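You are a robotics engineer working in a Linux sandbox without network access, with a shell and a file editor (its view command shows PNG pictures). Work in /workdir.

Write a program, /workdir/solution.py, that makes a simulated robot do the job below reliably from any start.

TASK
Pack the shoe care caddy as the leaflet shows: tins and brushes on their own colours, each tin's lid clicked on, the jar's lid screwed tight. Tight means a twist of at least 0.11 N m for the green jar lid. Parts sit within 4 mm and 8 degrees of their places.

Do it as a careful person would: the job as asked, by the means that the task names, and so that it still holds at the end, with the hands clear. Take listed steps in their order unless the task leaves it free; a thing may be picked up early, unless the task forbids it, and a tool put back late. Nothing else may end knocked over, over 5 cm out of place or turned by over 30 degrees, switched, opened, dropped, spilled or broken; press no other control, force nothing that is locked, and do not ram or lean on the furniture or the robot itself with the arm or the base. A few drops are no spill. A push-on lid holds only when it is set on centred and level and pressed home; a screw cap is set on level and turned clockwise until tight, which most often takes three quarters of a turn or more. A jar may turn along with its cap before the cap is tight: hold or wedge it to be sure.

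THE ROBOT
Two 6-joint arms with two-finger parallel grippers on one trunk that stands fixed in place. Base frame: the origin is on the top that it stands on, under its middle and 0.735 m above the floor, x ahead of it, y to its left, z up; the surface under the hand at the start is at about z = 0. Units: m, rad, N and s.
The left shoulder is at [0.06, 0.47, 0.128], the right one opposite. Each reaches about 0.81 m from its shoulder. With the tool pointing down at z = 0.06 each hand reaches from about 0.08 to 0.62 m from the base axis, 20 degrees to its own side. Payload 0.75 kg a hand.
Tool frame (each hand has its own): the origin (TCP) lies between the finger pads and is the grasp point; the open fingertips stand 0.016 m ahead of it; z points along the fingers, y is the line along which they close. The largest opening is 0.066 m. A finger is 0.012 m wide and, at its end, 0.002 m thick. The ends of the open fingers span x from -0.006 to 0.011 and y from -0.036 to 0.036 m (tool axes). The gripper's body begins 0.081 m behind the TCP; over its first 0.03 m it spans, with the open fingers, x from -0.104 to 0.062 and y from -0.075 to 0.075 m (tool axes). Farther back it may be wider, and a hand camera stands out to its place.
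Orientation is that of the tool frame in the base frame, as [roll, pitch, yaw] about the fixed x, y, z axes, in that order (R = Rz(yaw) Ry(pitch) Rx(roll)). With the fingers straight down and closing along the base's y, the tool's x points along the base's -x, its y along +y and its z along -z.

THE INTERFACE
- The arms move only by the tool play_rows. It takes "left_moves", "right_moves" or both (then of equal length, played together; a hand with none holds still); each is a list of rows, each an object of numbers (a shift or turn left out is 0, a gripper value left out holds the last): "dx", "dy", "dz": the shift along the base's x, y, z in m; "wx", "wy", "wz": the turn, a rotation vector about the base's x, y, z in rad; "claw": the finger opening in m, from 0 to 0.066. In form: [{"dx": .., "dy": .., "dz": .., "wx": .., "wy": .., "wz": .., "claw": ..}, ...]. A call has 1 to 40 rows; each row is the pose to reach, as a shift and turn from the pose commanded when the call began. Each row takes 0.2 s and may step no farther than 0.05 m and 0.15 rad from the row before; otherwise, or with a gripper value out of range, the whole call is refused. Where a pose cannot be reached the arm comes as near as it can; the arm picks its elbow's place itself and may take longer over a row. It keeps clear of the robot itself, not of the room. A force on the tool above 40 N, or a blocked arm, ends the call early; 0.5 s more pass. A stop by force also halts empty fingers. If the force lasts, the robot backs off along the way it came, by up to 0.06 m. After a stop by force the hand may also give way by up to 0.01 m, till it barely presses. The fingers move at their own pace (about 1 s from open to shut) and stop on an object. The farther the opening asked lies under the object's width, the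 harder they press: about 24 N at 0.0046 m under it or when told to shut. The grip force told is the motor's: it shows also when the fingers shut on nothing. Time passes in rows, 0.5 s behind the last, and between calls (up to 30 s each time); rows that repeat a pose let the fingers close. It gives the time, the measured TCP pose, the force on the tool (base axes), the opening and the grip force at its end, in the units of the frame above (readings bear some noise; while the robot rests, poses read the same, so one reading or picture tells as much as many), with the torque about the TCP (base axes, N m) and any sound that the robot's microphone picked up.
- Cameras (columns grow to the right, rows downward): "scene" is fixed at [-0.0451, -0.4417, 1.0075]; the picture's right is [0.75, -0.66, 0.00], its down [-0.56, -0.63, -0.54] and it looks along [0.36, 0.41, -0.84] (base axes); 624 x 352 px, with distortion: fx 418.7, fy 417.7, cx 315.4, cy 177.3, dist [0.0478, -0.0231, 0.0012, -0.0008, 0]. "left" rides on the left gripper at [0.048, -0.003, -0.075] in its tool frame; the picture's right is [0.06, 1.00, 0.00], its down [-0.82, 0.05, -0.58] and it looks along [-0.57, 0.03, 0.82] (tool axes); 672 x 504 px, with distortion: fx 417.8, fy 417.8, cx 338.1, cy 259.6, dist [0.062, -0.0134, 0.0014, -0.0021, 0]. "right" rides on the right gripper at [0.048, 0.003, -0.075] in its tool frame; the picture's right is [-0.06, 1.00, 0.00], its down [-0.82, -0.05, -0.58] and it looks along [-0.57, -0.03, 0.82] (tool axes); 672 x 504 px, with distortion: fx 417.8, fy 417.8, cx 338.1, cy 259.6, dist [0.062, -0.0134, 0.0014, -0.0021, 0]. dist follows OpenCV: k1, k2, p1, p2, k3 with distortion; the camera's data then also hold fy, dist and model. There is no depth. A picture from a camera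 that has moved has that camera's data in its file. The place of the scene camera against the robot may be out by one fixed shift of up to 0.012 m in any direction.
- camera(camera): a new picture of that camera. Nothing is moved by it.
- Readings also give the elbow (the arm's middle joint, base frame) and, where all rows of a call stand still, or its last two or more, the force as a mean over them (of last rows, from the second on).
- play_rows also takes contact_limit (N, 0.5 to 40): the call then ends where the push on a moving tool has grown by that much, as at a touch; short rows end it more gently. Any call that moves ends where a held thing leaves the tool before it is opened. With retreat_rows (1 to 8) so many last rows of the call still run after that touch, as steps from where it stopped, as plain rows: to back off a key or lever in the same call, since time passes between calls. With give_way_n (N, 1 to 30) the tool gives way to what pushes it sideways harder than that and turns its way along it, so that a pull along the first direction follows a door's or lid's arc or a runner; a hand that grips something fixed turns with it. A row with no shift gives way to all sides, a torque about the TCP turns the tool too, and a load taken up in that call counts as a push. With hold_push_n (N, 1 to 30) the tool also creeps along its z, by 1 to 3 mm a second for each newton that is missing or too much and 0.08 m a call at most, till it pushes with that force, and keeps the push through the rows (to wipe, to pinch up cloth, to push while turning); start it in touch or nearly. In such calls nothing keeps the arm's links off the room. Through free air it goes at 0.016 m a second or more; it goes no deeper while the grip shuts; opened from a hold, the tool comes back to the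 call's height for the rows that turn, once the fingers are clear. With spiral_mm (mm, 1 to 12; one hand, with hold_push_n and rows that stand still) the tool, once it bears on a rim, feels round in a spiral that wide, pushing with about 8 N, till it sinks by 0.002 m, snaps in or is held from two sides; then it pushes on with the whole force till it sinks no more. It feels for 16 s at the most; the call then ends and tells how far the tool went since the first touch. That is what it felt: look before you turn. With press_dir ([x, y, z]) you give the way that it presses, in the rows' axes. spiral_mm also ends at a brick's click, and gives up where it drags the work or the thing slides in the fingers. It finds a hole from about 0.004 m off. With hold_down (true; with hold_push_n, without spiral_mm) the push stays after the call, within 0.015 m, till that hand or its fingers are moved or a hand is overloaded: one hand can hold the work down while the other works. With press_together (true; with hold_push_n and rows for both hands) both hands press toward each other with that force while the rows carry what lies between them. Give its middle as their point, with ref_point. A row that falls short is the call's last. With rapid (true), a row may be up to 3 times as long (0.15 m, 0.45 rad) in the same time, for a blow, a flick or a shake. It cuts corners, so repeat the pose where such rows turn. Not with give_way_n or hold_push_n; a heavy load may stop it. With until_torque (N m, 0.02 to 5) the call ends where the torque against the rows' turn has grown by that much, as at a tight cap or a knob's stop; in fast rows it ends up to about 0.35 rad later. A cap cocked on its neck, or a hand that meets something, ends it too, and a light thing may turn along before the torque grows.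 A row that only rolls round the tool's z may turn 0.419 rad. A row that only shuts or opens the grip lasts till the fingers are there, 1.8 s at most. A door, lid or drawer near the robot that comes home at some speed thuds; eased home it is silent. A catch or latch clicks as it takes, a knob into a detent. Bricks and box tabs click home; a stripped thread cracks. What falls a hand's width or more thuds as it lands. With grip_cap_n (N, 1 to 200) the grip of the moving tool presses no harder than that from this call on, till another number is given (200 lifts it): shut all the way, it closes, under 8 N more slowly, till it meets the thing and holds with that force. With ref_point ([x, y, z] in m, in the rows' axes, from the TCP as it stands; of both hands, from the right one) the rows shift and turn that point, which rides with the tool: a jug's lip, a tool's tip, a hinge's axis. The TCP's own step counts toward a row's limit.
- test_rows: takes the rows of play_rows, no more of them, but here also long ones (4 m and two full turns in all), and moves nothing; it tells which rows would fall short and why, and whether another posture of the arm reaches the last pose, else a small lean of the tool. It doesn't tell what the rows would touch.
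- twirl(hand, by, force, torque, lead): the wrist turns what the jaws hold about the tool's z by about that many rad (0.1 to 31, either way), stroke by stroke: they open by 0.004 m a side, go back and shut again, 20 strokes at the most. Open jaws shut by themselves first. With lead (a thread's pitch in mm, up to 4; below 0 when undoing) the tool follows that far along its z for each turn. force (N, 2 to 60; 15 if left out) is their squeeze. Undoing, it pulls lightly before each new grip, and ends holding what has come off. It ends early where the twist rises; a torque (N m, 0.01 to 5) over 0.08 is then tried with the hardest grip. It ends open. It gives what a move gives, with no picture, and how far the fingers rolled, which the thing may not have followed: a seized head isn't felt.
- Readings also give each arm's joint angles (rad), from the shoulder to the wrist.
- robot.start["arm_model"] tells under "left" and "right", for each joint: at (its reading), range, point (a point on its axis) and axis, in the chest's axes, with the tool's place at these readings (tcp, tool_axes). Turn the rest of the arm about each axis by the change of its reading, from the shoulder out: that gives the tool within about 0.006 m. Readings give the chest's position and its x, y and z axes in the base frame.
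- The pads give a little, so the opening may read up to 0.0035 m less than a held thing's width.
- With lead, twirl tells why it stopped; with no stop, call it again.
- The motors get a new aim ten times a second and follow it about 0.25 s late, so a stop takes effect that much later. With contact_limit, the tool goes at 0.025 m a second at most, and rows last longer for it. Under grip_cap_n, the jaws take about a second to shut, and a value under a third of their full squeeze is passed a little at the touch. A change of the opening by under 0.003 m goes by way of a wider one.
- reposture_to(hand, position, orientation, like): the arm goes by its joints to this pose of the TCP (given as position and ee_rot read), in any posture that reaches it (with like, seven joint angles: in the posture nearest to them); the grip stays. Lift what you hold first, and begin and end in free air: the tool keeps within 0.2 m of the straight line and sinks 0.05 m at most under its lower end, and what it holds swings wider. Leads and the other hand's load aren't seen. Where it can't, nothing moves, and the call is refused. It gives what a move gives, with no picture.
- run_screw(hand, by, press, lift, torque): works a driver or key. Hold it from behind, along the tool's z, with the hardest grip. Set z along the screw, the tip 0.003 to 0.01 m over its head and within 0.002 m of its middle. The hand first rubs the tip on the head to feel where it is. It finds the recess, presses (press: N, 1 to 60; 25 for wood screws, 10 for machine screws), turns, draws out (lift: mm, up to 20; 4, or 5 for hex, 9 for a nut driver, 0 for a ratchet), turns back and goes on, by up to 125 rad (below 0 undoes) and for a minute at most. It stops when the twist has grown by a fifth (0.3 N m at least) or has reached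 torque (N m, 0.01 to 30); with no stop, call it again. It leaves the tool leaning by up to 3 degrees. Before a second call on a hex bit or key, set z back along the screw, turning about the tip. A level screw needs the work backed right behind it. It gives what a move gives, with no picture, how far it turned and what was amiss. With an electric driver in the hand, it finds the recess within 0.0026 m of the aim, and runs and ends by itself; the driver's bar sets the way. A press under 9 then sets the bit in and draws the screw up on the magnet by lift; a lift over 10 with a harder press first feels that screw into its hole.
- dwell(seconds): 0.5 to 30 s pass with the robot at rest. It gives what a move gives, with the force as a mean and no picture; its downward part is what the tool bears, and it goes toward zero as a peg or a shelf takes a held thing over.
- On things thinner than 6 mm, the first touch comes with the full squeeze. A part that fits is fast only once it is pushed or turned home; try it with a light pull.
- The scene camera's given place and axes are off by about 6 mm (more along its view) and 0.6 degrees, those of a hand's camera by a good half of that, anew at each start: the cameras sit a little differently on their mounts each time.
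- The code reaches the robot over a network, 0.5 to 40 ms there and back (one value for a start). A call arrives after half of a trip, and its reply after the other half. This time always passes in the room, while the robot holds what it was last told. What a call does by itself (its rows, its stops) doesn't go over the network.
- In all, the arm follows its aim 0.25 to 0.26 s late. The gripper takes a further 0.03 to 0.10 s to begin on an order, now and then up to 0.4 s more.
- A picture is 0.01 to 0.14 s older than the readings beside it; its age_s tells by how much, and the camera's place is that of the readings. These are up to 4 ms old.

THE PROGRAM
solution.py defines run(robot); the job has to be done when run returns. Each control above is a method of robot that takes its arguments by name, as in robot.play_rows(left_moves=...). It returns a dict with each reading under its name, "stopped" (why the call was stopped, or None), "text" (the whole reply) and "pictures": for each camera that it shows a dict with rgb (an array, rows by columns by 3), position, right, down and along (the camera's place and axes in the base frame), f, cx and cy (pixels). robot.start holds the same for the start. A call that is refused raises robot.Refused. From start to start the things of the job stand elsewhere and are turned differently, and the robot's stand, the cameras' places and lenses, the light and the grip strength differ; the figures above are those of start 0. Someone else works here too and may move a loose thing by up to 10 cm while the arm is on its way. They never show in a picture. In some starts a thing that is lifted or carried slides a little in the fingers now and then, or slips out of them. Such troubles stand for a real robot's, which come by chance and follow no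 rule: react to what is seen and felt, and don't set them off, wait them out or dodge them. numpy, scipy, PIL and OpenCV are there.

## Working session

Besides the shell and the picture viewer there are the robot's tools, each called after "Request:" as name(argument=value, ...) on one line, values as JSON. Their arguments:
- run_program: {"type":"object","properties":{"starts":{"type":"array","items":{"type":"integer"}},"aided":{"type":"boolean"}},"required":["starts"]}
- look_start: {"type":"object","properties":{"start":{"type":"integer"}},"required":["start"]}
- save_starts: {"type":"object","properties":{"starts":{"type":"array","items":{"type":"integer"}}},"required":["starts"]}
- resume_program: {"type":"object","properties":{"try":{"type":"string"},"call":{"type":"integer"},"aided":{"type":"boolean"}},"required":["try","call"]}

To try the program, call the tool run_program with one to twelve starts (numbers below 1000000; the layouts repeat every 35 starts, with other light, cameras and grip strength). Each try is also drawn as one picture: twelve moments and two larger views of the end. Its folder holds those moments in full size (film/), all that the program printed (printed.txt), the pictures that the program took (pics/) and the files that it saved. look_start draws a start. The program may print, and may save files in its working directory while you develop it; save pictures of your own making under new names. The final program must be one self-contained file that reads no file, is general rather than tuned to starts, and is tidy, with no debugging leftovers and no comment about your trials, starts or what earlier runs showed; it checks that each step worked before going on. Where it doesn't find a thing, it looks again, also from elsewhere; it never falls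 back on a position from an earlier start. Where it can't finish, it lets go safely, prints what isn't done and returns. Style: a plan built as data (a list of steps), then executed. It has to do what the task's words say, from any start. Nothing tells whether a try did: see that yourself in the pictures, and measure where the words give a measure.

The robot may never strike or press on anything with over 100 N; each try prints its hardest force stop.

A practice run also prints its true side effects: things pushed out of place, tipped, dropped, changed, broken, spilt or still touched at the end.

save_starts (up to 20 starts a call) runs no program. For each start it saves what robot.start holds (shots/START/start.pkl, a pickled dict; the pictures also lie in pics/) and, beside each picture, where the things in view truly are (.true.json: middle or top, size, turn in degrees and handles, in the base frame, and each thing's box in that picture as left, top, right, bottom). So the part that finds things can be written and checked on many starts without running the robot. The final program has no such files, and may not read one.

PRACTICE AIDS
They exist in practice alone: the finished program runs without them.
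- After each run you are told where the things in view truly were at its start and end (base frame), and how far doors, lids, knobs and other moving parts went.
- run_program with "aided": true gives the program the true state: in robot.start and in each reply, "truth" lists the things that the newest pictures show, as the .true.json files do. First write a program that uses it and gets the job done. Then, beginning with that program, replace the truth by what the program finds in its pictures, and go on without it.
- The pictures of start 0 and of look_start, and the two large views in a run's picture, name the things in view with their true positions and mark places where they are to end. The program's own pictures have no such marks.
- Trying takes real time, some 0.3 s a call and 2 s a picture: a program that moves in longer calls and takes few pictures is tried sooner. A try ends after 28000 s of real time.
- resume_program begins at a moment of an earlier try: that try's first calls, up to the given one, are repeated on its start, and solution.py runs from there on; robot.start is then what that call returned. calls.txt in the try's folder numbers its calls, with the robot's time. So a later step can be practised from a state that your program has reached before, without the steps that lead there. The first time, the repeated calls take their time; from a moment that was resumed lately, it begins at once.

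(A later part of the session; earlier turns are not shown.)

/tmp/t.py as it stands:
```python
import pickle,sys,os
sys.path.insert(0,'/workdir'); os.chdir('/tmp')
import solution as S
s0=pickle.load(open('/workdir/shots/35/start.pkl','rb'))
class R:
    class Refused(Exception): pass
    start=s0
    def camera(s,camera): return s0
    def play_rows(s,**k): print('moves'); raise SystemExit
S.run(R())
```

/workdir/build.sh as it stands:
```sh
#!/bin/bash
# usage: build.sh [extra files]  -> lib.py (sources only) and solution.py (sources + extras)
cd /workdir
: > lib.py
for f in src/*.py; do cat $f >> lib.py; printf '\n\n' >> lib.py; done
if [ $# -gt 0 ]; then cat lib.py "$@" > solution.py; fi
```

```bash
cd /workdir && cat src/d_models.py
```

```text
# ---------------------------------------------------------------- what stands on the table

MAT_TOP = 8 * MM

MAT = Part('mat', slab(0, 319.3, 879.3, x=9), slab(8, 319.3, 879.3, x=9))
CADDY = Shape(
    MAT, Part('wood', slab(5, 194, 320), slab(31, 194, 320)),
    Part('wood', slab(25, 44, 320, x=75), slab(54, 44, 320, x=75)),
    mark('red', disc(31, 51.5, -59, 115)), mark('blue', disc(31, 51.5, -59, 40)),
    mark('yellow', disc(31, 51.5, -59, -35)), mark('wood', slab(31, 45.6, 45.6, 0, -59, -115)),
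    mark('black', slab(31, 36.2, 114.4, 0, 11, 78)), mark('cream', slab(31, 36.2, 114.4, 0, 11, -78)),
    mark('hole', disc(54, 27.4, 75, -126)), mark('hole', slab(54, 21.4, 41.4, 0, 75, -60)),
    mark('hole', slab(54, 7.4, 24.8, 0, 75, 8)), mark('hole', disc(54, 14.2, 75, 70)),
    mark('hole', disc(54, 14.2, 75, 128)), spacing=7 * MM)
BARE_CADDY = Shape(*CADDY.parts[1:], spacing=4 * MM)
BARE_CADDY.edges = BARE_CADDY.edges[BARE_CADDY.edges[:, 2] > MAT_TOP + MM]

TABLE = Shape(Part('table', slab(-30, 802, 1205, x=-9, y=2.5), slab(0, 802, 1205, x=-9, y=2.5)), spacing=0.1)
WALLS = Shape(Part('table', slab(0, 1200, 200, y=705), slab(900, 1200, 200, y=705)),
              Part('table', slab(0, 200, 1600, x=492), slab(900, 200, 1600, x=492)), spacing=0.2)
LEAFLET = Shape(Part('any', slab(0, 194, 422, x=284), slab(266, 8, 422, x=284)), spacing=0.05)
FOG = Shape(Part('any', slab(-200, 700, 1200, x=40), slab(0, 700, 1200, x=40)), spacing=0.2)
HAZE = Shape(Part('any', disc(-200, 320), disc(0, 320)), spacing=0.2)
POLE = Shape(Part('any', disc(0, 84), disc(650, 84), disc(650, 84, x=-200)), spacing=0.1)
PEDESTAL = Shape(Part('any', *(slab(z, *sides) for z in (0, 25) for sides in ((204, 90), (90, 204)))),
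                 Part('any', disc(0, 150), disc(100, 150)), spacing=0.1)


# ---------------------------------------------------------------- the loose things

PAD = np.array([3.0, 0.0, 10.0]) * MM
LENS = np.array([48.0, 0.0, -75.0]) * MM
ROUND = 24
SPARE = 3.5  # the cost of a pinch that is kept for things that lie awkwardly
STANDOFF, TAKING, LEAVING = 0.045, 0.008, 0.004
UPRIGHT, OVERTURNED, ON_SIDE = np.eye(3), about(X, np.pi), about(X, np.pi / 2)
ON_EDGE = about(Y, np.pi / 2)


def gape(width, room):
    """How far the fingers open round a width."""
    return np.minimum(width + 2 * room, WIDE)


def foot_in_view(shape, tool):
    """The share of a held thing's lowest edge that the hand camera sees, and not end on."""
    foot, eye = shape.edges[shape.edges[:, 2] < 1.6 * MM, :3], carry(tool, LENS[None])[0]
    rays = carry(inverse(tool), foot) - LENS
    shown = np.abs(np.arctan2(-rays[:, 0], rays[:, 2]) - 34 * DEG) < 27 * DEG
    return (shown & ~shape.hides(foot, eye) & (size(unit(eye - foot)[:, :2]) > 5 * DEG)).mean()


def hand_fits(shape, tool, width):
    """Whether the hand can shut on a thing at this pose, and back off it with the fingers a little open."""
    def room(opening, backs):
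        hand = hand_balls(opening)
        return (shape.height(carry(tool @ pose(-np.outer(backs, Z)), hand[:, :3])) - hand[:, 3]).min()

    return room(width + 2 * MM, [0]) > -0.6 * MM and room(gape(width, LEAVING), np.arange(5 * MM, STANDOFF, 5 * MM)) > 2 * MM


def flipped(axis, height):
    """Half a turn about an axis through a point so many mm up a thing."""
    return shifted(pose(axes=about(axis, np.pi)) @ pose(-height * MM * Z), height * MM * Z)


class Kind:
    """A sort of thing: its shape, how many turns about its z leave it the same, how it can lie and be held.

    A pinch is a point in it (x, y and z, each one value or several), the axis along which the fingers close, the
    width there (mm) and a cost. A grip that hides its foot from the hand camera costs `unseen` more, at least.
    Let go at a tilt of `topples`, it tips onto its foot. Turned by `flip`, it looks much the same.
    """

    def __init__(self, shape, turns, rests, pinches, topples=(), flip=None, pad=PAD, unseen=0.0):
        self.shape, self.turns, self.rests, self.topples, self.flip = shape, turns, np.array(rests), topples, flip
        self.twins = pose(axes=about(Z, np.arange(turns) * 2 * np.pi / turns))
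        self.lows = (self.rests[:, None] @ axes_of(self.twins))[:, :, 2].reshape(-1, 3)
        grips = []
        for *values, closing, width, cost in pinches:
            ahead, sides = -Y if closing[2] else -Z, (closing, -closing)[:1 + (turns % 2 or closing is Z)]
            points = np.reshape(np.meshgrid(*values), (3, -1)).T * MM
            for point, side, pitch in product(points, sides, np.arange(-180, 180, 15) * DEG):
                axes = about(side, pitch) @ np.stack([np.cross(side, ahead), side, ahead], 1)
                tool = pose(point - axes @ pad, axes)
                outward = axes[:, 2] @ unit(point - shape.middle)
                if (outward < 0.1 or cost >= SPARE) and hand_fits(shape, tool, width * MM):
                    blind = (foot_in_view(shape, tool) < 0.1) * max((point[2] / 0.05) ** 2, unseen)
                    grips.append((tool, width * MM, cost + blind, cost < SPARE))
        self.grips, self.widths, self.costs, self.usual = map(np.array, zip(*grips))


def tin(colour):
    shape = Shape(Part(colour, disc(0, 50), disc(22, 50)), mark(colour + ' wax', disc(22, 46.5)))
    return Kind(shape, ROUND, [UPRIGHT, OVERTURNED, ON_SIDE],
                [(0, 0, 18.5, Y, 50, 0), (0, 0, 4, Y, 50, 1), (0, 0, 11, Y, 50, SPARE), (0, 14, 11, Z, 22, SPARE)],
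                flip=flipped(X, 11))


def tin_lid(colour):
    shape = Shape(Part(colour, disc(0, 53.6), disc(9, 53.6), disc(10, 52)),
                  mark(colour, disc(10, 46.5)), mark(colour, disc(10, 43.5)), mark(colour, disc(0, 50.6), Z), pattern=(12, 12, 1))
    return Kind(shape, ROUND, [UPRIGHT, OVERTURNED, ON_SIDE],
                [(0, 0, 8.7, Y, 53.6, 0), (0, 0, 10.5, Y, 53.6, 0.6), (0, 0, (-0.5, 1.3, 5), Y, 53.6, SPARE)],
                flip=flipped(X, 5))


def brush(back, bristles, tips):
    levels = [(18.4, 4), (19.6, 1.2), (22.5, 0.1), (28, 0.1), (31, 0.85), (33.2, 2.9), (34, 5.6)]
    shape = Shape(Part(back, *(slab(z, 120 - 2 * inset, 40 - 2 * inset, 6.6 - inset) for z, inset in levels)),
                  Part(bristles, slab(0, 111, 32.8), slab(19, 111, 32.8)), mark(tips, slab(0, 111, 32.8), Z),
                  spacing=4 * MM, pattern=(45, 10, -1))
    return Kind(shape, 2, [UPRIGHT, OVERTURNED, ON_SIDE],
                [(0, 0, 27, Y, 40, 0), (0, 0, 10, Y, 33, 1), (0, 12, 17, Z, 34, 1), ((-36, 36), 0, 27, Y, 40, SPARE),
                 ((-36, 0, 36), 0, 4, Y, 33, SPARE), ((-36, 36), 12, 17, Z, 34, SPARE)],
                [about(X, 28 * DEG), about(Y, 40 * DEG), about(Y, 52 * DEG)], flipped(X, 17))


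LABEL = np.array([[22, y, z] for y in (-17, 17) for z in (12.7, 32.7)])
JAR_SIDES = [(0, 0, 26, Y, 44, 0), (0, 0, 12, Y, 44, 1), ((-12, 0, 12), 0, (4, 32), Y, 44, SPARE)]
JAR = Kind(Shape(Part('white', *(slab(z, 44 - 2 * inset, 44 - 2 * inset, 4 - inset)
                                 for z, inset in ((0, 3.3), (1, 1), (3.5, 0), (34.5, 0), (36.7, 1), (37.7, 3.2)))),
                 Part('white', disc(30, 34), disc(48.2, 34), disc(49, 32.4)),
                 *(mark('label', LABEL @ about(Z, k * np.pi / 2).T, about(Z, k * np.pi / 2) @ -X) for k in range(4))),
           4, [UPRIGHT, OVERTURNED, ON_SIDE],
           JAR_SIDES + [(0, 0, 47, about(Z, k * np.pi / 8) @ Y, 34, 0.6) for k in range(4)], flip=flipped(X, 22.7))
CLOSED_JAR = Kind(Shape(*JAR.shape.parts, Part('green', disc(38, 41), disc(52, 41))), 4, JAR.rests, JAR_SIDES)
JAR_LID = Kind(Shape(Part('green', disc(0, 41), disc(14, 41)), mark('green', disc(0, 35), Z), pattern=(12, 12, -1)),
               ROUND, [UPRIGHT, OVERTURNED, ON_SIDE], [(0, 0, 10, Y, 41, 0), (0, 0, (3, 7), Y, 41, SPARE)],
               flip=flipped(X, 7), pad=PAD * Z, unseen=1.0)
STICK = Kind(Shape(Part('teal', disc(0, 26), disc(51, 26)), Part('white', disc(51, 26), disc(76, 26), disc(78, 22.8))),
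             ROUND, [UPRIGHT, ON_SIDE], [(0, 0, 58, Y, 26, 0), (0, 0, (10, 36, 70), Y, 26, SPARE)])
ERASER = Kind(Shape(Part('grey', *(slab(z, 40 - 2 * inset, 20 - 2 * inset, 2 - inset)
                                   for z, inset in ((0, 1.4), (0.6, 0.4), (2, 0), (56, 0), (57.4, 0.4), (58, 1.4)))),
                    Part('purple', slab(16, 40.4, 20.4, 1.5), slab(52, 40.4, 20.4, 1.5))),
              2, [UPRIGHT, ON_SIDE, ON_EDGE],
              [(0, 0, 46, Y, 20, 0), (0, 0, 46, X, 40, 0.1), ((-11, 11), 0, (9, 29, 49), Y, 20, SPARE),
               (0, (-6, 6), (9, 29, 49), X, 40, SPARE), (0, 6, 29, Z, 58, SPARE + 1)], flip=flipped(X, 34))
DAUBER = Kind(Shape(Part('beech', disc(0, 12), disc(0.6, 13), disc(71, 13)),
                    Part('beech', disc(70.2, 12.7), disc(78, 23), disc(85, 23)),
                    Part('bristle', disc(85, 20.2), disc(102.2, 26), disc(104, 8))),
              ROUND, [UPRIGHT, about(X, 86.4 * DEG)],
              [(0, 0, 52.5, Y, 13, 0), (0, 0, 97, Y, 25, 0.1), (0, 0, (10, 31), Y, 13, SPARE), (0, 0, 81.5, Y, 23, SPARE)])
HORN = Kind(shell('orange', 3, [(0, 11.3, 1), (40, 11.6, 1.2), (54.5, 13, 2.2), (72, 16.5, 3.9), (85, 19, 5.5),
                                (105.4, 19, 5.3), (116.2, 13.8, 2.7), (120, 7, 0.5)]),
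            1, [UPRIGHT, about(X, 89 * DEG), about(X, -87.3 * DEG)],
            [(0, 0, 100, Y, 6, 0), (0, 2, 92, X, 38, 2), (0, 7.5, 92, X, 38, 2.5), (0, -7.5, 52, X, 25.5, 3),
             (0, 0, (12, 32), X, 23, SPARE), (0, -1, 12, Y, 4, SPARE)], flip=flipped(Z, 0))
BLOCK = Kind(Shape(Part('beech', slab(0, 45, 165), slab(30, 45, 165)), mark('hole', disc(30, 14.3, y=55)),
                   mark('hole', disc(30, 14.3)), mark('hole', slab(30, 7.4, 24.8, y=-55)), spacing=5 * MM),
             1, [UPRIGHT], [(0, 0, 25, X, 45, 0)])


class Thing:
    """A loose thing: where it is, if known, and where it belongs: in a pocket with this rim, or on another thing.

    Its guises are the kinds as which it may be found: its own and, once that may be so, with its lid on.
    """

    def __init__(self, name, kind, place=(0, 0, 0), rim=0, turn=0, lean=0, under=None):
        self.name, self.kind, self.guises, self.lean, self.under = name, kind, [kind], lean * DEG, under
        self.place, self.depth = pose(np.array(place) * MM, about(Z, turn * DEG)), (rim - place[2]) * MM
        self.frame, self.last_seen, self.packed, self.fast = None, None, False, False

    @property
    def shape(self):
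        return self.kind.shape

    @property
    def home(self):
        if self.under is None or not self.under.packed or self.under.frame is None:
            return self.place
        return shifted(self.place, (at(self.under.frame) - at(self.place)).clip(-MM, MM) * [1, 1, 0])

    @property
    def entry(self):
        """The pose in which it is let go: at home, or leaning away from the rack to leave the hand room."""
        return nudge(self.home, [0, 0, self.shape.high[1] * np.sin(self.lean), 0, -self.lean, 0])

    @property
    def rides(self):
        """Whether this lid sits on its tin or jar, wherever that stands."""
        seat = self.under.frame @ inverse(self.under.place) @ self.place
        return self.frame is not None and size(at(self.frame) - at(seat)) < 0.012

    def lose(self):
        """Gives up its pose; it is to be looked for there first."""
        if self.frame is not None:
            self.last_seen = self.frame
        self.frame, self.packed, self.fast = None, False, False


def parts_list():
    jar = Thing('jar', JAR, (-59, -115, 22), 31)
    things = [Thing('block', BLOCK),
              Thing('first dauber', DAUBER, (75, 128, 22), 54), Thing('second dauber', DAUBER, (75, 70, 22), 54),
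              Thing('horn', HORN, (75, 8, 22), 54, 90), Thing('eraser', ERASER, (75, -60, 22), 54, 90),
              Thing('stick', STICK, (75, -126, 22), 54),
              Thing('black brush', brush('black', 'soot', 'black'), (11, 78, 22), 31, 90, 8),
              Thing('beige brush', brush('beech', 'tan', 'tufts'), (11, -78, 22), 31, 90, 3),
              jar, Thing('jar lid', JAR_LID, (-59, -115, 64.5), 71, under=jar)]
    for colour, y in (('red', 115), ('blue', 40), ('yellow', -35)):
        things.append(Thing(colour + ' tin', tin(colour), (-59, y, 22), 31))
        things.append(Thing(colour + ' lid', tin_lid(colour), (-59, y, 37.5), 44, under=things[-1]))
    return things
```

Request:
run_program(starts=[145,136,141], aided=true)

```text
start 145: the program ran to its end; ended at 669 s after 271 calls; force stops 0; side effects: none; picture: runs/037_start145/film.png
truly, at the start (base frame, m): red wax tin middle [0.558, 0.442, 0.011], turned 24.0 degrees; blue wax tin middle [0.202, -0.004, 0.018], turned -56.0 degrees; yellow wax tin middle [0.605, 0.288, 0.011], turned -65.0 degrees; shoe cream jar middle [0.362, 0.341, 0.033], turned 43.0 degrees; black travel brush middle [0.233, -0.245, 0.025], turned 12.0 degrees; beige travel brush middle [0.358, -0.33, 0.025], turned -69.0 degrees; dauber brush middle [0.156, -0.324, 0.014], turned 82.0 degrees; dauber brush middle [0.424, -0.421, 0.06], turned -6.0 degrees; pocket horn middle [0.449, -0.349, 0.072], turned -90.0 degrees; suede eraser middle [0.238, -0.47, 0.029], turned 163.0 degrees; proofing stick middle [0.514, -0.361, 0.047], turned 120.0 degrees; red wax lid middle [0.214, 0.382, 0.013], turned 33.0 degrees; blue wax lid middle [0.206, 0.265, 0.013], turned 38.0 degrees; yellow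 wax lid middle [0.327, 0.481, 0.005], turned -99.0 degrees; green jar lid middle [0.446, 0.332, 0.015], turned -109.0 degrees; shoe care caddy middle [0.358, -0.008, 0.031], turned -90.0 degrees
truly, at the end (base frame, m): red wax tin middle [0.558, 0.442, 0.011], turned 24.0 degrees; blue wax tin middle [0.202, -0.004, 0.018], turned -56.0 degrees; yellow wax tin middle [0.605, 0.288, 0.011], turned -65.0 degrees; shoe cream jar middle [0.298, -0.123, 0.047], turned 178.0 degrees; black travel brush middle [0.233, -0.245, 0.025], turned 12.0 degrees; beige travel brush middle [0.358, -0.33, 0.025], turned -69.0 degrees; dauber brush middle [0.156, -0.324, 0.014], turned 82.0 degrees; dauber brush middle [0.424, -0.421, 0.06], turned -6.0 degrees; pocket horn middle [0.449, -0.349, 0.072], turned -90.0 degrees; suede eraser middle [0.238, -0.47, 0.029], turned 163.0 degrees; proofing stick middle [0.514, -0.361, 0.047], turned 120.0 degrees; red wax lid middle [0.214, 0.382, 0.013], turned 33.0 degrees; blue wax lid middle [0.206, 0.265, 0.013], turned 38.0 degrees; yellow wax lid middle [0.327, 0.481, 0.005], turned -99.0 degrees; green jar lid middle [0.298, -0.123, 0.067], turned 159.0 degrees; drying block middle [0.452, -0.293, 0.023], turned -90.0 degrees
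The jar lid has taken 0.19 and 0.28 N m.
Setback: jar lid is not where it was
The jar lid has taken 0.24 and 0.22 N m.

start 136: the program ran to its end; ended at 677 s after 270 calls; force stops 0; side effects: none; picture: runs/037_start136/film.png
truly, at the start (base frame, m): red wax tin middle [0.418, 0.336, 0.019], turned 141.0 degrees; blue wax tin middle [0.259, 0.206, 0.019], turned 17.0 degrees; yellow wax tin middle [0.153, 0.268, 0.018], turned 51.0 degrees; shoe cream jar middle [0.453, 0.027, 0.033], turned -21.0 degrees; black travel brush middle [0.299, -0.324, 0.025], turned 105.0 degrees; beige travel brush middle [0.275, -0.473, 0.023], turned -51.0 degrees; dauber brush middle [0.184, -0.324, 0.06], turned -124.0 degrees; dauber brush middle [0.183, -0.233, 0.06], turned 158.0 degrees; pocket horn middle [0.399, -0.349, 0.072], turned -90.0 degrees; suede eraser middle [0.509, -0.312, 0.014], turned -143.0 degrees; proofing stick middle [0.454, -0.076, 0.047], turned -100.0 degrees; red wax lid middle [0.419, 0.437, 0.012], turned -140.0 degrees; blue wax lid middle [0.217, 0.37, 0.013], turned -117.0 degrees; yellow wax lid middle [0.313, 0.298, 0.013], turned -173.0 degrees; green jar lid middle [0.402, 0.266, 0.015], turned -2.0 degrees; shoe care caddy middle [0.308, -0.008, 0.031], turned -90.0 degrees
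truly, at the end (base frame, m): red wax tin middle [0.418, 0.336, 0.019], turned 141.0 degrees; blue wax tin middle [0.259, 0.206, 0.019], turned 17.0 degrees; yellow wax tin middle [0.153, 0.268, 0.018], turned 51.0 degrees; shoe cream jar middle [0.249, -0.123, 0.047], turned -92.0 degrees; black travel brush middle [0.299, -0.324, 0.025], turned 105.0 degrees; beige travel brush middle [0.275, -0.473, 0.023], turned -51.0 degrees; dauber brush middle [0.184, -0.324, 0.06], turned -124.0 degrees; dauber brush middle [0.183, -0.233, 0.06], turned 158.0 degrees; pocket horn middle [0.399, -0.349, 0.072], turned -90.0 degrees; suede eraser middle [0.509, -0.312, 0.014], turned -143.0 degrees; proofing stick middle [0.454, -0.076, 0.047], turned -100.0 degrees; red wax lid middle [0.419, 0.437, 0.012], turned -140.0 degrees; blue wax lid middle [0.217, 0.37, 0.013], turned -117.0 degrees; yellow wax lid middle [0.313, 0.298, 0.013], turned -173.0 degrees; green jar lid middle [0.249, -0.123, 0.067], turned -15.0 degrees; drying block middle [0.402, -0.293, 0.023], turned -90.0 degrees
The jar lid has taken 0.24 and 0.23 N m.
The jar lid has taken 0.23 and 0.22 N m.

start 141: the program ran to its end; ended at 680 s after 274 calls; force stops 0; side effects: none; picture: runs/037_start141/film.png
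truly, at the start (base frame, m): red wax tin middle [0.218, 0.479, 0.019], turned 78.0 degrees; blue wax tin middle [0.443, 0.419, 0.019], turned 9.0 degrees; yellow wax tin middle [0.211, 0.273, 0.019], turned -16.0 degrees; shoe cream jar middle [0.55, 0.326, 0.028], turned 180.0 degrees; black travel brush middle [0.292, -0.218, 0.025], turned -88.0 degrees; beige travel brush middle [0.196, -0.327, 0.023], turned 67.0 degrees; dauber brush middle [0.152, -0.071, 0.01], turned 96.0 degrees; dauber brush middle [0.304, -0.33, 0.06], turned 152.0 degrees; pocket horn middle [0.449, -0.299, 0.072], turned -90.0 degrees; suede eraser middle [0.175, -0.148, 0.014], turned -133.0 degrees; proofing stick middle [0.5, -0.071, 0.047], turned -100.0 degrees; red wax lid middle [0.376, 0.25, 0.013], turned 0.0 degrees; blue wax lid middle [0.425, 0.548, 0.005], turned 140.0 degrees; yellow wax lid middle [0.272, 0.373, 0.013], turned -149.0 degrees; green jar lid middle [0.538, 0.432, 0.012], turned -39.0 degrees; drying block middle [0.452, -0.243, 0.023], turned -90.0 degrees
truly, at the end (base frame, m): red wax tin middle [0.218, 0.479, 0.019], turned 78.0 degrees; blue wax tin middle [0.443, 0.419, 0.019], turned 8.0 degrees; yellow wax tin middle [0.211, 0.273, 0.019], turned -16.0 degrees; shoe cream jar middle [0.298, -0.073, 0.047], turned 88.0 degrees; black travel brush middle [0.292, -0.218, 0.025], turned -88.0 degrees; beige travel brush middle [0.196, -0.327, 0.023], turned 67.0 degrees; dauber brush middle [0.152, -0.071, 0.01], turned 96.0 degrees; dauber brush middle [0.304, -0.33, 0.06], turned 152.0 degrees; pocket horn middle [0.449, -0.299, 0.072], turned -90.0 degrees; suede eraser middle [0.175, -0.148, 0.014], turned -133.0 degrees; proofing stick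 middle [0.5, -0.071, 0.047], turned -100.0 degrees; red wax lid middle [0.376, 0.25, 0.013], turned 0.0 degrees; blue wax lid middle [0.425, 0.548, 0.005], turned 140.0 degrees; yellow wax lid middle [0.272, 0.373, 0.013], turned -149.0 degrees; green jar lid middle [0.298, -0.073, 0.067], turned 45.0 degrees; drying block middle [0.452, -0.243, 0.023], turned -90.0 degrees
The jar lid has taken 0.30 and 0.29 N m.
Setback: jar is not where it was
The jar lid has taken 0.40 and 0.22 N m.
```

```bash
cd /workdir && for s in 145 136 141; do echo == $s; grep -nE "creep|twisted|STEP|TROUBLE|RESEAT|STOPPED|SOUND|LEG" runs/037_start$s/notes.txt | cut -c1-150; done
```

```text
== 145
18:  52   136 STEP place jar
19:  52   136 LEG jar left 0.69 from [  4.  348.6   8. ] z [-34.1  36.5 -86.6] to home
31:  72   204 STEP place jar lid
32:  72   204 LEG jar lid left 1.32 from [ 87.8 339.7   8. ] z [-48.7 -11.2 -86.6] to home
44:  90   245 STEP screw jar lid
47:  99   274    creep piece -2.46 0.031 40.20
48: 100   276    creep piece -2.15 0.061 40.20
49: 101   278    creep piece -1.85 0.034 40.20
50: 102   280    creep piece -1.56 0.037 40.20
51: 103   282    creep piece -1.25 0.024 40.20
52: 104   285    creep piece -0.95 0.054 40.20
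53: 105   288    creep piece -0.65 0.015 40.20
54: 106   290    creep piece -0.35 0.022 40.20
55: 107   294    creep piece -0.06 0.017 40.20
56: 108   296    creep piece 0.25 0.038 40.20
57: 109   299    creep piece 0.55 0.025 40.20
58: 110   302    creep piece 0.84 0.033 40.20
59: 111   305    creep piece 1.15 0.003 40.20
60: 112   308    creep piece 1.44 0.004 40.20
61: 113   310    creep piece 1.74 0.002 40.20
62: 114   313    creep piece 2.05 0.034 40.20
63: 115   316    creep piece 2.35 0.013 40.20
64: 116   319    creep piece 2.58 0.063 39.80
65: 116   319 twisted None 2.58 0.000 39.80 [ -58.8 -115.5   80.9]
69: 126   344    creep piece -2.44 0.005 40.60
70: 127   346    creep piece -2.15 0.005 40.60
71: 128   349    creep piece -1.85 0.015 40.60
72: 129   351    creep piece -1.55 0.006 40.60
73: 130   354    creep piece -1.25 0.004 40.60
74: 131   357    creep piece -0.94 0.009 40.60
75: 132   359    creep piece -0.65 0.009 40.60
76: 133   362    creep piece -0.35 0.015 40.60
77: 134   365    creep piece -0.04 0.015 40.60
78: 135   367    creep piece 0.25 0.065 40.60
79: 136   370    creep piece 0.55 0.033 40.20
80: 137   372    creep piece 0.86 0.036 40.20
81: 138   375    creep piece 1.15 0.074 39.80
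82: 139   378    creep piece 1.45 0.093 39.80
83: 140   381    creep piece 1.76 0.008 39.80
84: 141   385    creep piece 2.04 0.106 39.00
85: 142   388    creep piece 2.35 0.190 34.30
86: 142   388 twisted None 2.35 0.190 34.30 [ -60.7 -114.1   84.9]
90: 153   416   STOPPED stopped in row 7 (right hand): the torque grew by the amount asked; the commanded pose is now the measured one
91: 153   416    creep piece -2.49 0.021 40.20
92: 154   418    creep -2470.00 -2467.00 0.034 40.20
93: 155   419    creep -2456.00 -2442.00 0.197 40.20
94: 156   420    creep -2429.00 -2417.00 0.131 40.20
95: 157   422    creep -2410.00 -2392.00 0.206 40.20
96: 158   423    creep -2384.00 -2367.00 0.277 40.20
97: 158   423 twisted None -2.38 0.277 40.20 [ -56.8 -115.2   79.9]
99: 161   427 RESEAT
100: 161   427 LEG jar lid right 0.24 from [ -59.1 -115.1   59.7] z [   1.    -0.3 -100. ] to home
112: 177   455 RESEATED True
113: 177   455 LEG jar right 1.37 from [ -59.4 -114.8   22.4] z [ -0.3  25.6 -96.7] to [-195. -120.    0.]
125: 195   491 STEP place jar
126: 199   502 LEG jar right 0.28 from [-193.1 -112.1    0.1] z [-13.   22.3 -96.6] to home
140: 219   544 STEP place jar lid
141: 219   544 LEG jar lid right 1.84 from [-184.3 -109.4   20.5] z [ 70.7  -0.4 -70.7] to home
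143: 221   552 TROUBLE jar lid is not where it was
145: 232   580 STEP place jar lid
146: 236   590 STEP screw jar lid
149: 243   611   STOPPED stopped in row 6 (right hand): the torque grew by the amount asked; the commanded pose is now the measured one
150: 243   611    creep piece -2.52 0.047 40.20
151: 244   612    creep -2499.00 -2495.00 0.047 40.20
152: 245   613    creep -2484.00 -2470.00 0.103 40.20
153: 246   614    creep -2463.00 -2445.00 0.238 40.20
154: 246   614 twisted None -2.46 0.238 40.20 [ -58.9 -115.3   82.1]
158: 255   633   STOPPED stopped in row 7 (right hand): the torque grew by the amount asked; the commanded pose is now the measured one
159: 255   633    creep piece -2.46 0.029 40.20
160: 256   634    creep -2450.00 -2438.00 0.218 40.20
161: 256   634 twisted None -2.45 0.218 40.20 [ -59.2 -114.2   79.7]
163: 259   638 STEP review 
== 136
18:  52   143 STEP place jar
19:  52   143 LEG jar left 1.08 from [145.2  35.    8.1] z [ 24.1  -9.6 -96.6] to home
31:  70   206 STEP place jar lid
32:  70   206 LEG jar lid left 1.34 from [ 93.7 273.5   8.3] z [-22.6  44.7 -86.5] to home
44:  90   257 STEP screw jar lid
47: 100   290    creep piece -2.45 0.075 40.30
48: 101   292    creep piece -2.13 0.005 40.30
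49: 102   295    creep piece -1.85 0.046 40.30
50: 103   298    creep piece -1.54 0.027 40.30
51: 104   301    creep piece -1.24 0.050 40.30
52: 105   303    creep piece -0.94 0.026 40.30
53: 106   305    creep piece -0.64 0.014 40.30
54: 107   307    creep piece -0.34 0.043 40.30
55: 108   310    creep piece -0.04 0.014 40.30
56: 109   312    creep piece 0.26 0.015 40.30
57: 110   314    creep piece 0.55 0.011 40.30
58: 111   317    creep piece 0.86 0.029 40.30
59: 112   320    creep piece 1.16 0.031 40.30
60: 113   323    creep piece 1.45 0.004 40.30
61: 114   326    creep piece 1.76 0.009 40.30
62: 115   330    creep piece 2.05 0.018 40.30
63: 116   332    creep piece 2.36 0.027 40.30
64: 117   334    creep piece 2.59 0.019 40.30
65: 117   334 twisted None 2.59 0.000 40.30 [ -58.3 -113.7   79.8]
69: 127   361    creep piece -2.46 0.007 40.30
70: 128   363    creep piece -2.15 0.054 40.30
71: 129   365    creep piece -1.85 0.051 40.30
72: 130   368    creep piece -1.56 0.060 40.30
73: 131   370    creep piece -1.26 0.053 40.30
74: 132   372    creep piece -0.96 0.006 40.30
75: 133   374    creep piece -0.66 0.030 40.30
76: 134   376    creep piece -0.36 0.090 40.30
77: 135   379    creep piece -0.06 0.029 40.30
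78: 136   381    creep piece 0.24 0.012 40.30
79: 137   383    creep piece 0.54 0.006 40.30
80: 138   386    creep piece 0.84 0.007 40.30
81: 139   390    creep piece 1.14 0.053 40.30
82: 140   392   STOPPED stopped in row 6 (right hand): the torque grew by the amount asked; the commanded pose is now the measured one
83: 140   392    creep piece 1.36 0.081 38.90
84: 141   394    creep 1381.00 1390.00 0.098 38.90
85: 142   395    creep 1405.00 1415.00 0.132 38.90
86: 143   396    creep 1426.00 1440.00 0.116 38.90
87: 144   398    creep 1456.00 1465.00 0.155 38.90
88: 145   399    creep 1475.00 1490.00 0.196 38.90
89: 146   400    creep 1499.00 1515.00 0.174 38.90
90: 147   402    creep 1524.00 1540.00 0.164 38.90
91: 148   403    creep 1545.00 1565.00 0.235 38.90
92: 148   403 twisted None 1.54 0.235 38.90 [ -63.  -114.    77.8]
96: 159   431   STOPPED stopped in row 4 (right hand): the torque grew by the amount asked; the commanded pose is now the measured one
97: 159   431    creep piece -2.57 0.100 39.30
98: 160   432    creep -2567.00 -2549.00 0.181 39.30
99: 161   433    creep -2555.00 -2524.00 0.229 39.30
100: 161   433 twisted None -2.56 0.229 39.30 [ -62.6 -115.6   77.6]
102: 164   438 RESEAT
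103: 164   438 LEG jar lid right 0.24 from [ -58.  -115.4   60.4] z [   0.8    0.8 -100. ] to home
115: 181   471 RESEATED True
116: 181   471 LEG jar right 1.39 from [ -59.1 -114.4   22.2] z [ -0.2 -26.2 -96.5] to [-270. -180.    0.]
128: 199   513 STEP place jar
129: 207   539 LEG jar right 0.24 from [-269.7 -179.9    0.1] z [ 12.7 -22.5 -96.6] to home
145: 229   588 STEP place jar lid
146: 233   599 STEP screw jar lid
149: 239   615   STOPPED stopped in row 4 (right hand): the torque grew by the amount asked; the commanded pose is now the measured one
150: 239   615    creep piece -2.67 0.006 40.30
151: 240   617    creep -2656.00 -2649.00 0.022 40.30
152: 241   618    creep -2632.00 -2624.00 0.110 40.30
153: 242   619    creep -2613.00 -2599.00 0.093 40.30
154: 243   621    creep -2590.00 -2574.00 0.229 40.30
155: 243   621 twisted None -2.59 0.229 40.30 [ -61.2 -116.4   80.1]
159: 252   637   STOPPED stopped in row 3 (right hand): the torque grew by the amount asked; the commanded pose is now the measured one
160: 252   637    creep piece -2.62 0.049 40.30
161: 253   638    creep -2608.00 -2600.00 0.034 39.90
162: 254   639    creep -2594.00 -2575.00 0.194 39.90
163: 255   641    creep -2569.00 -2550.00 0.222 39.90
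164: 255   641 twisted None -2.57 0.222 39.90 [ -61.2 -115.7   79.1]
166: 258   646 STEP review 
== 141
18:  56   172 STEP place jar
19:  56   172 LEG jar left 0.35 from [186.6 283.    5.4] z [  6.4   0.4 -99.8] to home
43:  86   237 STEP place jar lid
44:  86   237 LEG jar lid left 0.85 from [178.  390.1   4.7] z [ -4.   -0.3 -99.9] to home
56: 103   277 STEP screw jar lid
59: 112   306    creep piece -2.46 0.009 40.10
60: 113   308    creep piece -2.15 0.036 40.10
61: 114   310    creep piece -1.85 0.011 40.10
62: 115   313    creep piece -1.55 0.030 40.10
63: 116   316    creep piece -1.25 0.005 40.10
64: 117   318    creep piece -0.95 0.028 40.10
65: 118   320    creep piece -0.65 0.049 40.10
66: 119   322    creep piece -0.36 0.057 40.10
67: 120   325    creep piece -0.05 0.004 40.10
68: 121   328    creep piece 0.25 0.015 40.10
69: 122   330    creep piece 0.54 0.046 40.10
70: 123   333    creep piece 0.85 0.005 40.10
71: 124   336    creep piece 1.15 0.009 39.80
72: 125   338    creep piece 1.45 0.023 39.80
73: 126   341    creep piece 1.75 0.063 39.80
74: 127   344    creep piece 2.04 0.010 39.80
75: 128   346    creep piece 2.35 0.059 39.80
76: 129   349    creep piece 2.59 0.068 39.80
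77: 129   349 twisted None 2.59 0.000 39.80 [ -60.3 -115.8   79.5]
81: 141   381    creep piece -2.44 0.024 40.50
82: 142   384    creep piece -2.15 0.049 40.50
83: 143   386    creep piece -1.84 0.033 40.50
84: 144   389    creep piece -1.55 0.011 40.50
85: 145   391    creep piece -1.25 0.024 40.50
86: 146   393    creep piece -0.95 0.004 40.50
87: 147   395    creep piece -0.65 0.003 40.50
88: 148   398    creep piece -0.35 0.003 40.50
89: 149   400    creep piece -0.04 0.018 40.50
90: 150   403    creep piece 0.25 0.040 40.50
91: 151   406    creep piece 0.55 0.001 40.50
92: 152   409    creep piece 0.85 0.020 40.50
93: 153   412    creep piece 1.14 0.082 40.50
94: 154   415    creep piece 1.46 0.088 40.10
95: 155   418   STOPPED stopped in row 5 (right hand): the torque grew by the amount asked; the commanded pose is now the measured one
96: 155   418    creep piece 1.70 0.011 39.80
97: 156   419    creep 1705.00 1721.00 0.084 39.80
98: 157   420    creep 1721.00 1746.00 0.300 40.10
99: 157   420 twisted None 1.72 0.300 40.10 [ -58.8 -115.4   80.8]
103: 169   451   STOPPED stopped in row 3 (right hand): the torque grew by the amount asked; the commanded pose is now the measured one
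104: 169   451    creep piece -2.62 0.013 39.80
105: 170   452    creep -2609.00 -2595.00 0.187 39.80
106: 171   453    creep -2588.00 -2570.00 0.294 39.80
107: 171   453 twisted None -2.59 0.294 39.80 [ -59.6 -115.    81.9]
109: 174   457 RESEAT
110: 174   457 LEG jar lid right 0.24 from [ -58.7 -114.5   60.6] z [  -1.2   -0.4 -100. ] to home
124: 197   502 RESEATED False
125: 197   502 LEG jar right 1.33 from [ -59.7 -114.3   22.4] z [ -0.2 -26.2 -96.5] to [-195.   80.    0.]
127: 200   512 TROUBLE jar is not where it was
128: 210   536 STEP place jar
129: 214   546 LEG jar right 0.16 from [ -58.9 -119.1   27.3] z [  0.5   3.9 -99.9] to home
143: 235   592 STEP place jar lid
144: 239   603 STEP screw jar lid
147: 245   620   STOPPED stopped in row 4 (right hand): the torque grew by the amount asked; the commanded pose is now the measured one
148: 245   620    creep piece -2.57 0.006 39.40
149: 246   621    creep -2555.00 -2546.00 0.140 39.10
150: 247   622    creep -2539.00 -2521.00 0.405 39.40
151: 247   622 twisted None -2.54 0.405 39.40 [ -62.7 -116.8   76.1]
155: 257   642   STOPPED stopped in row 3 (right hand): the torque grew by the amount asked; the commanded pose is now the measured one
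156: 257   642    creep piece -2.62 0.032 39.80
157: 258   643    creep -2606.00 -2595.00 0.152 39.80
158: 259   645    creep -2590.00 -2570.00 0.223 39.80
159: 259   645 twisted None -2.59 0.223 39.80 [ -59.2 -115.4   80.3]
161: 262   649 STEP review 
```

```bash
cd /workdir && echo "dict()" > dev.cfg && ./build.sh dev0.py && OMP_NUM_THREADS=1 python3 /tmp/t.py; mkdir -p bak/c14a && cp -r src dev0.py bak/c14a/
```

```text
moves
```

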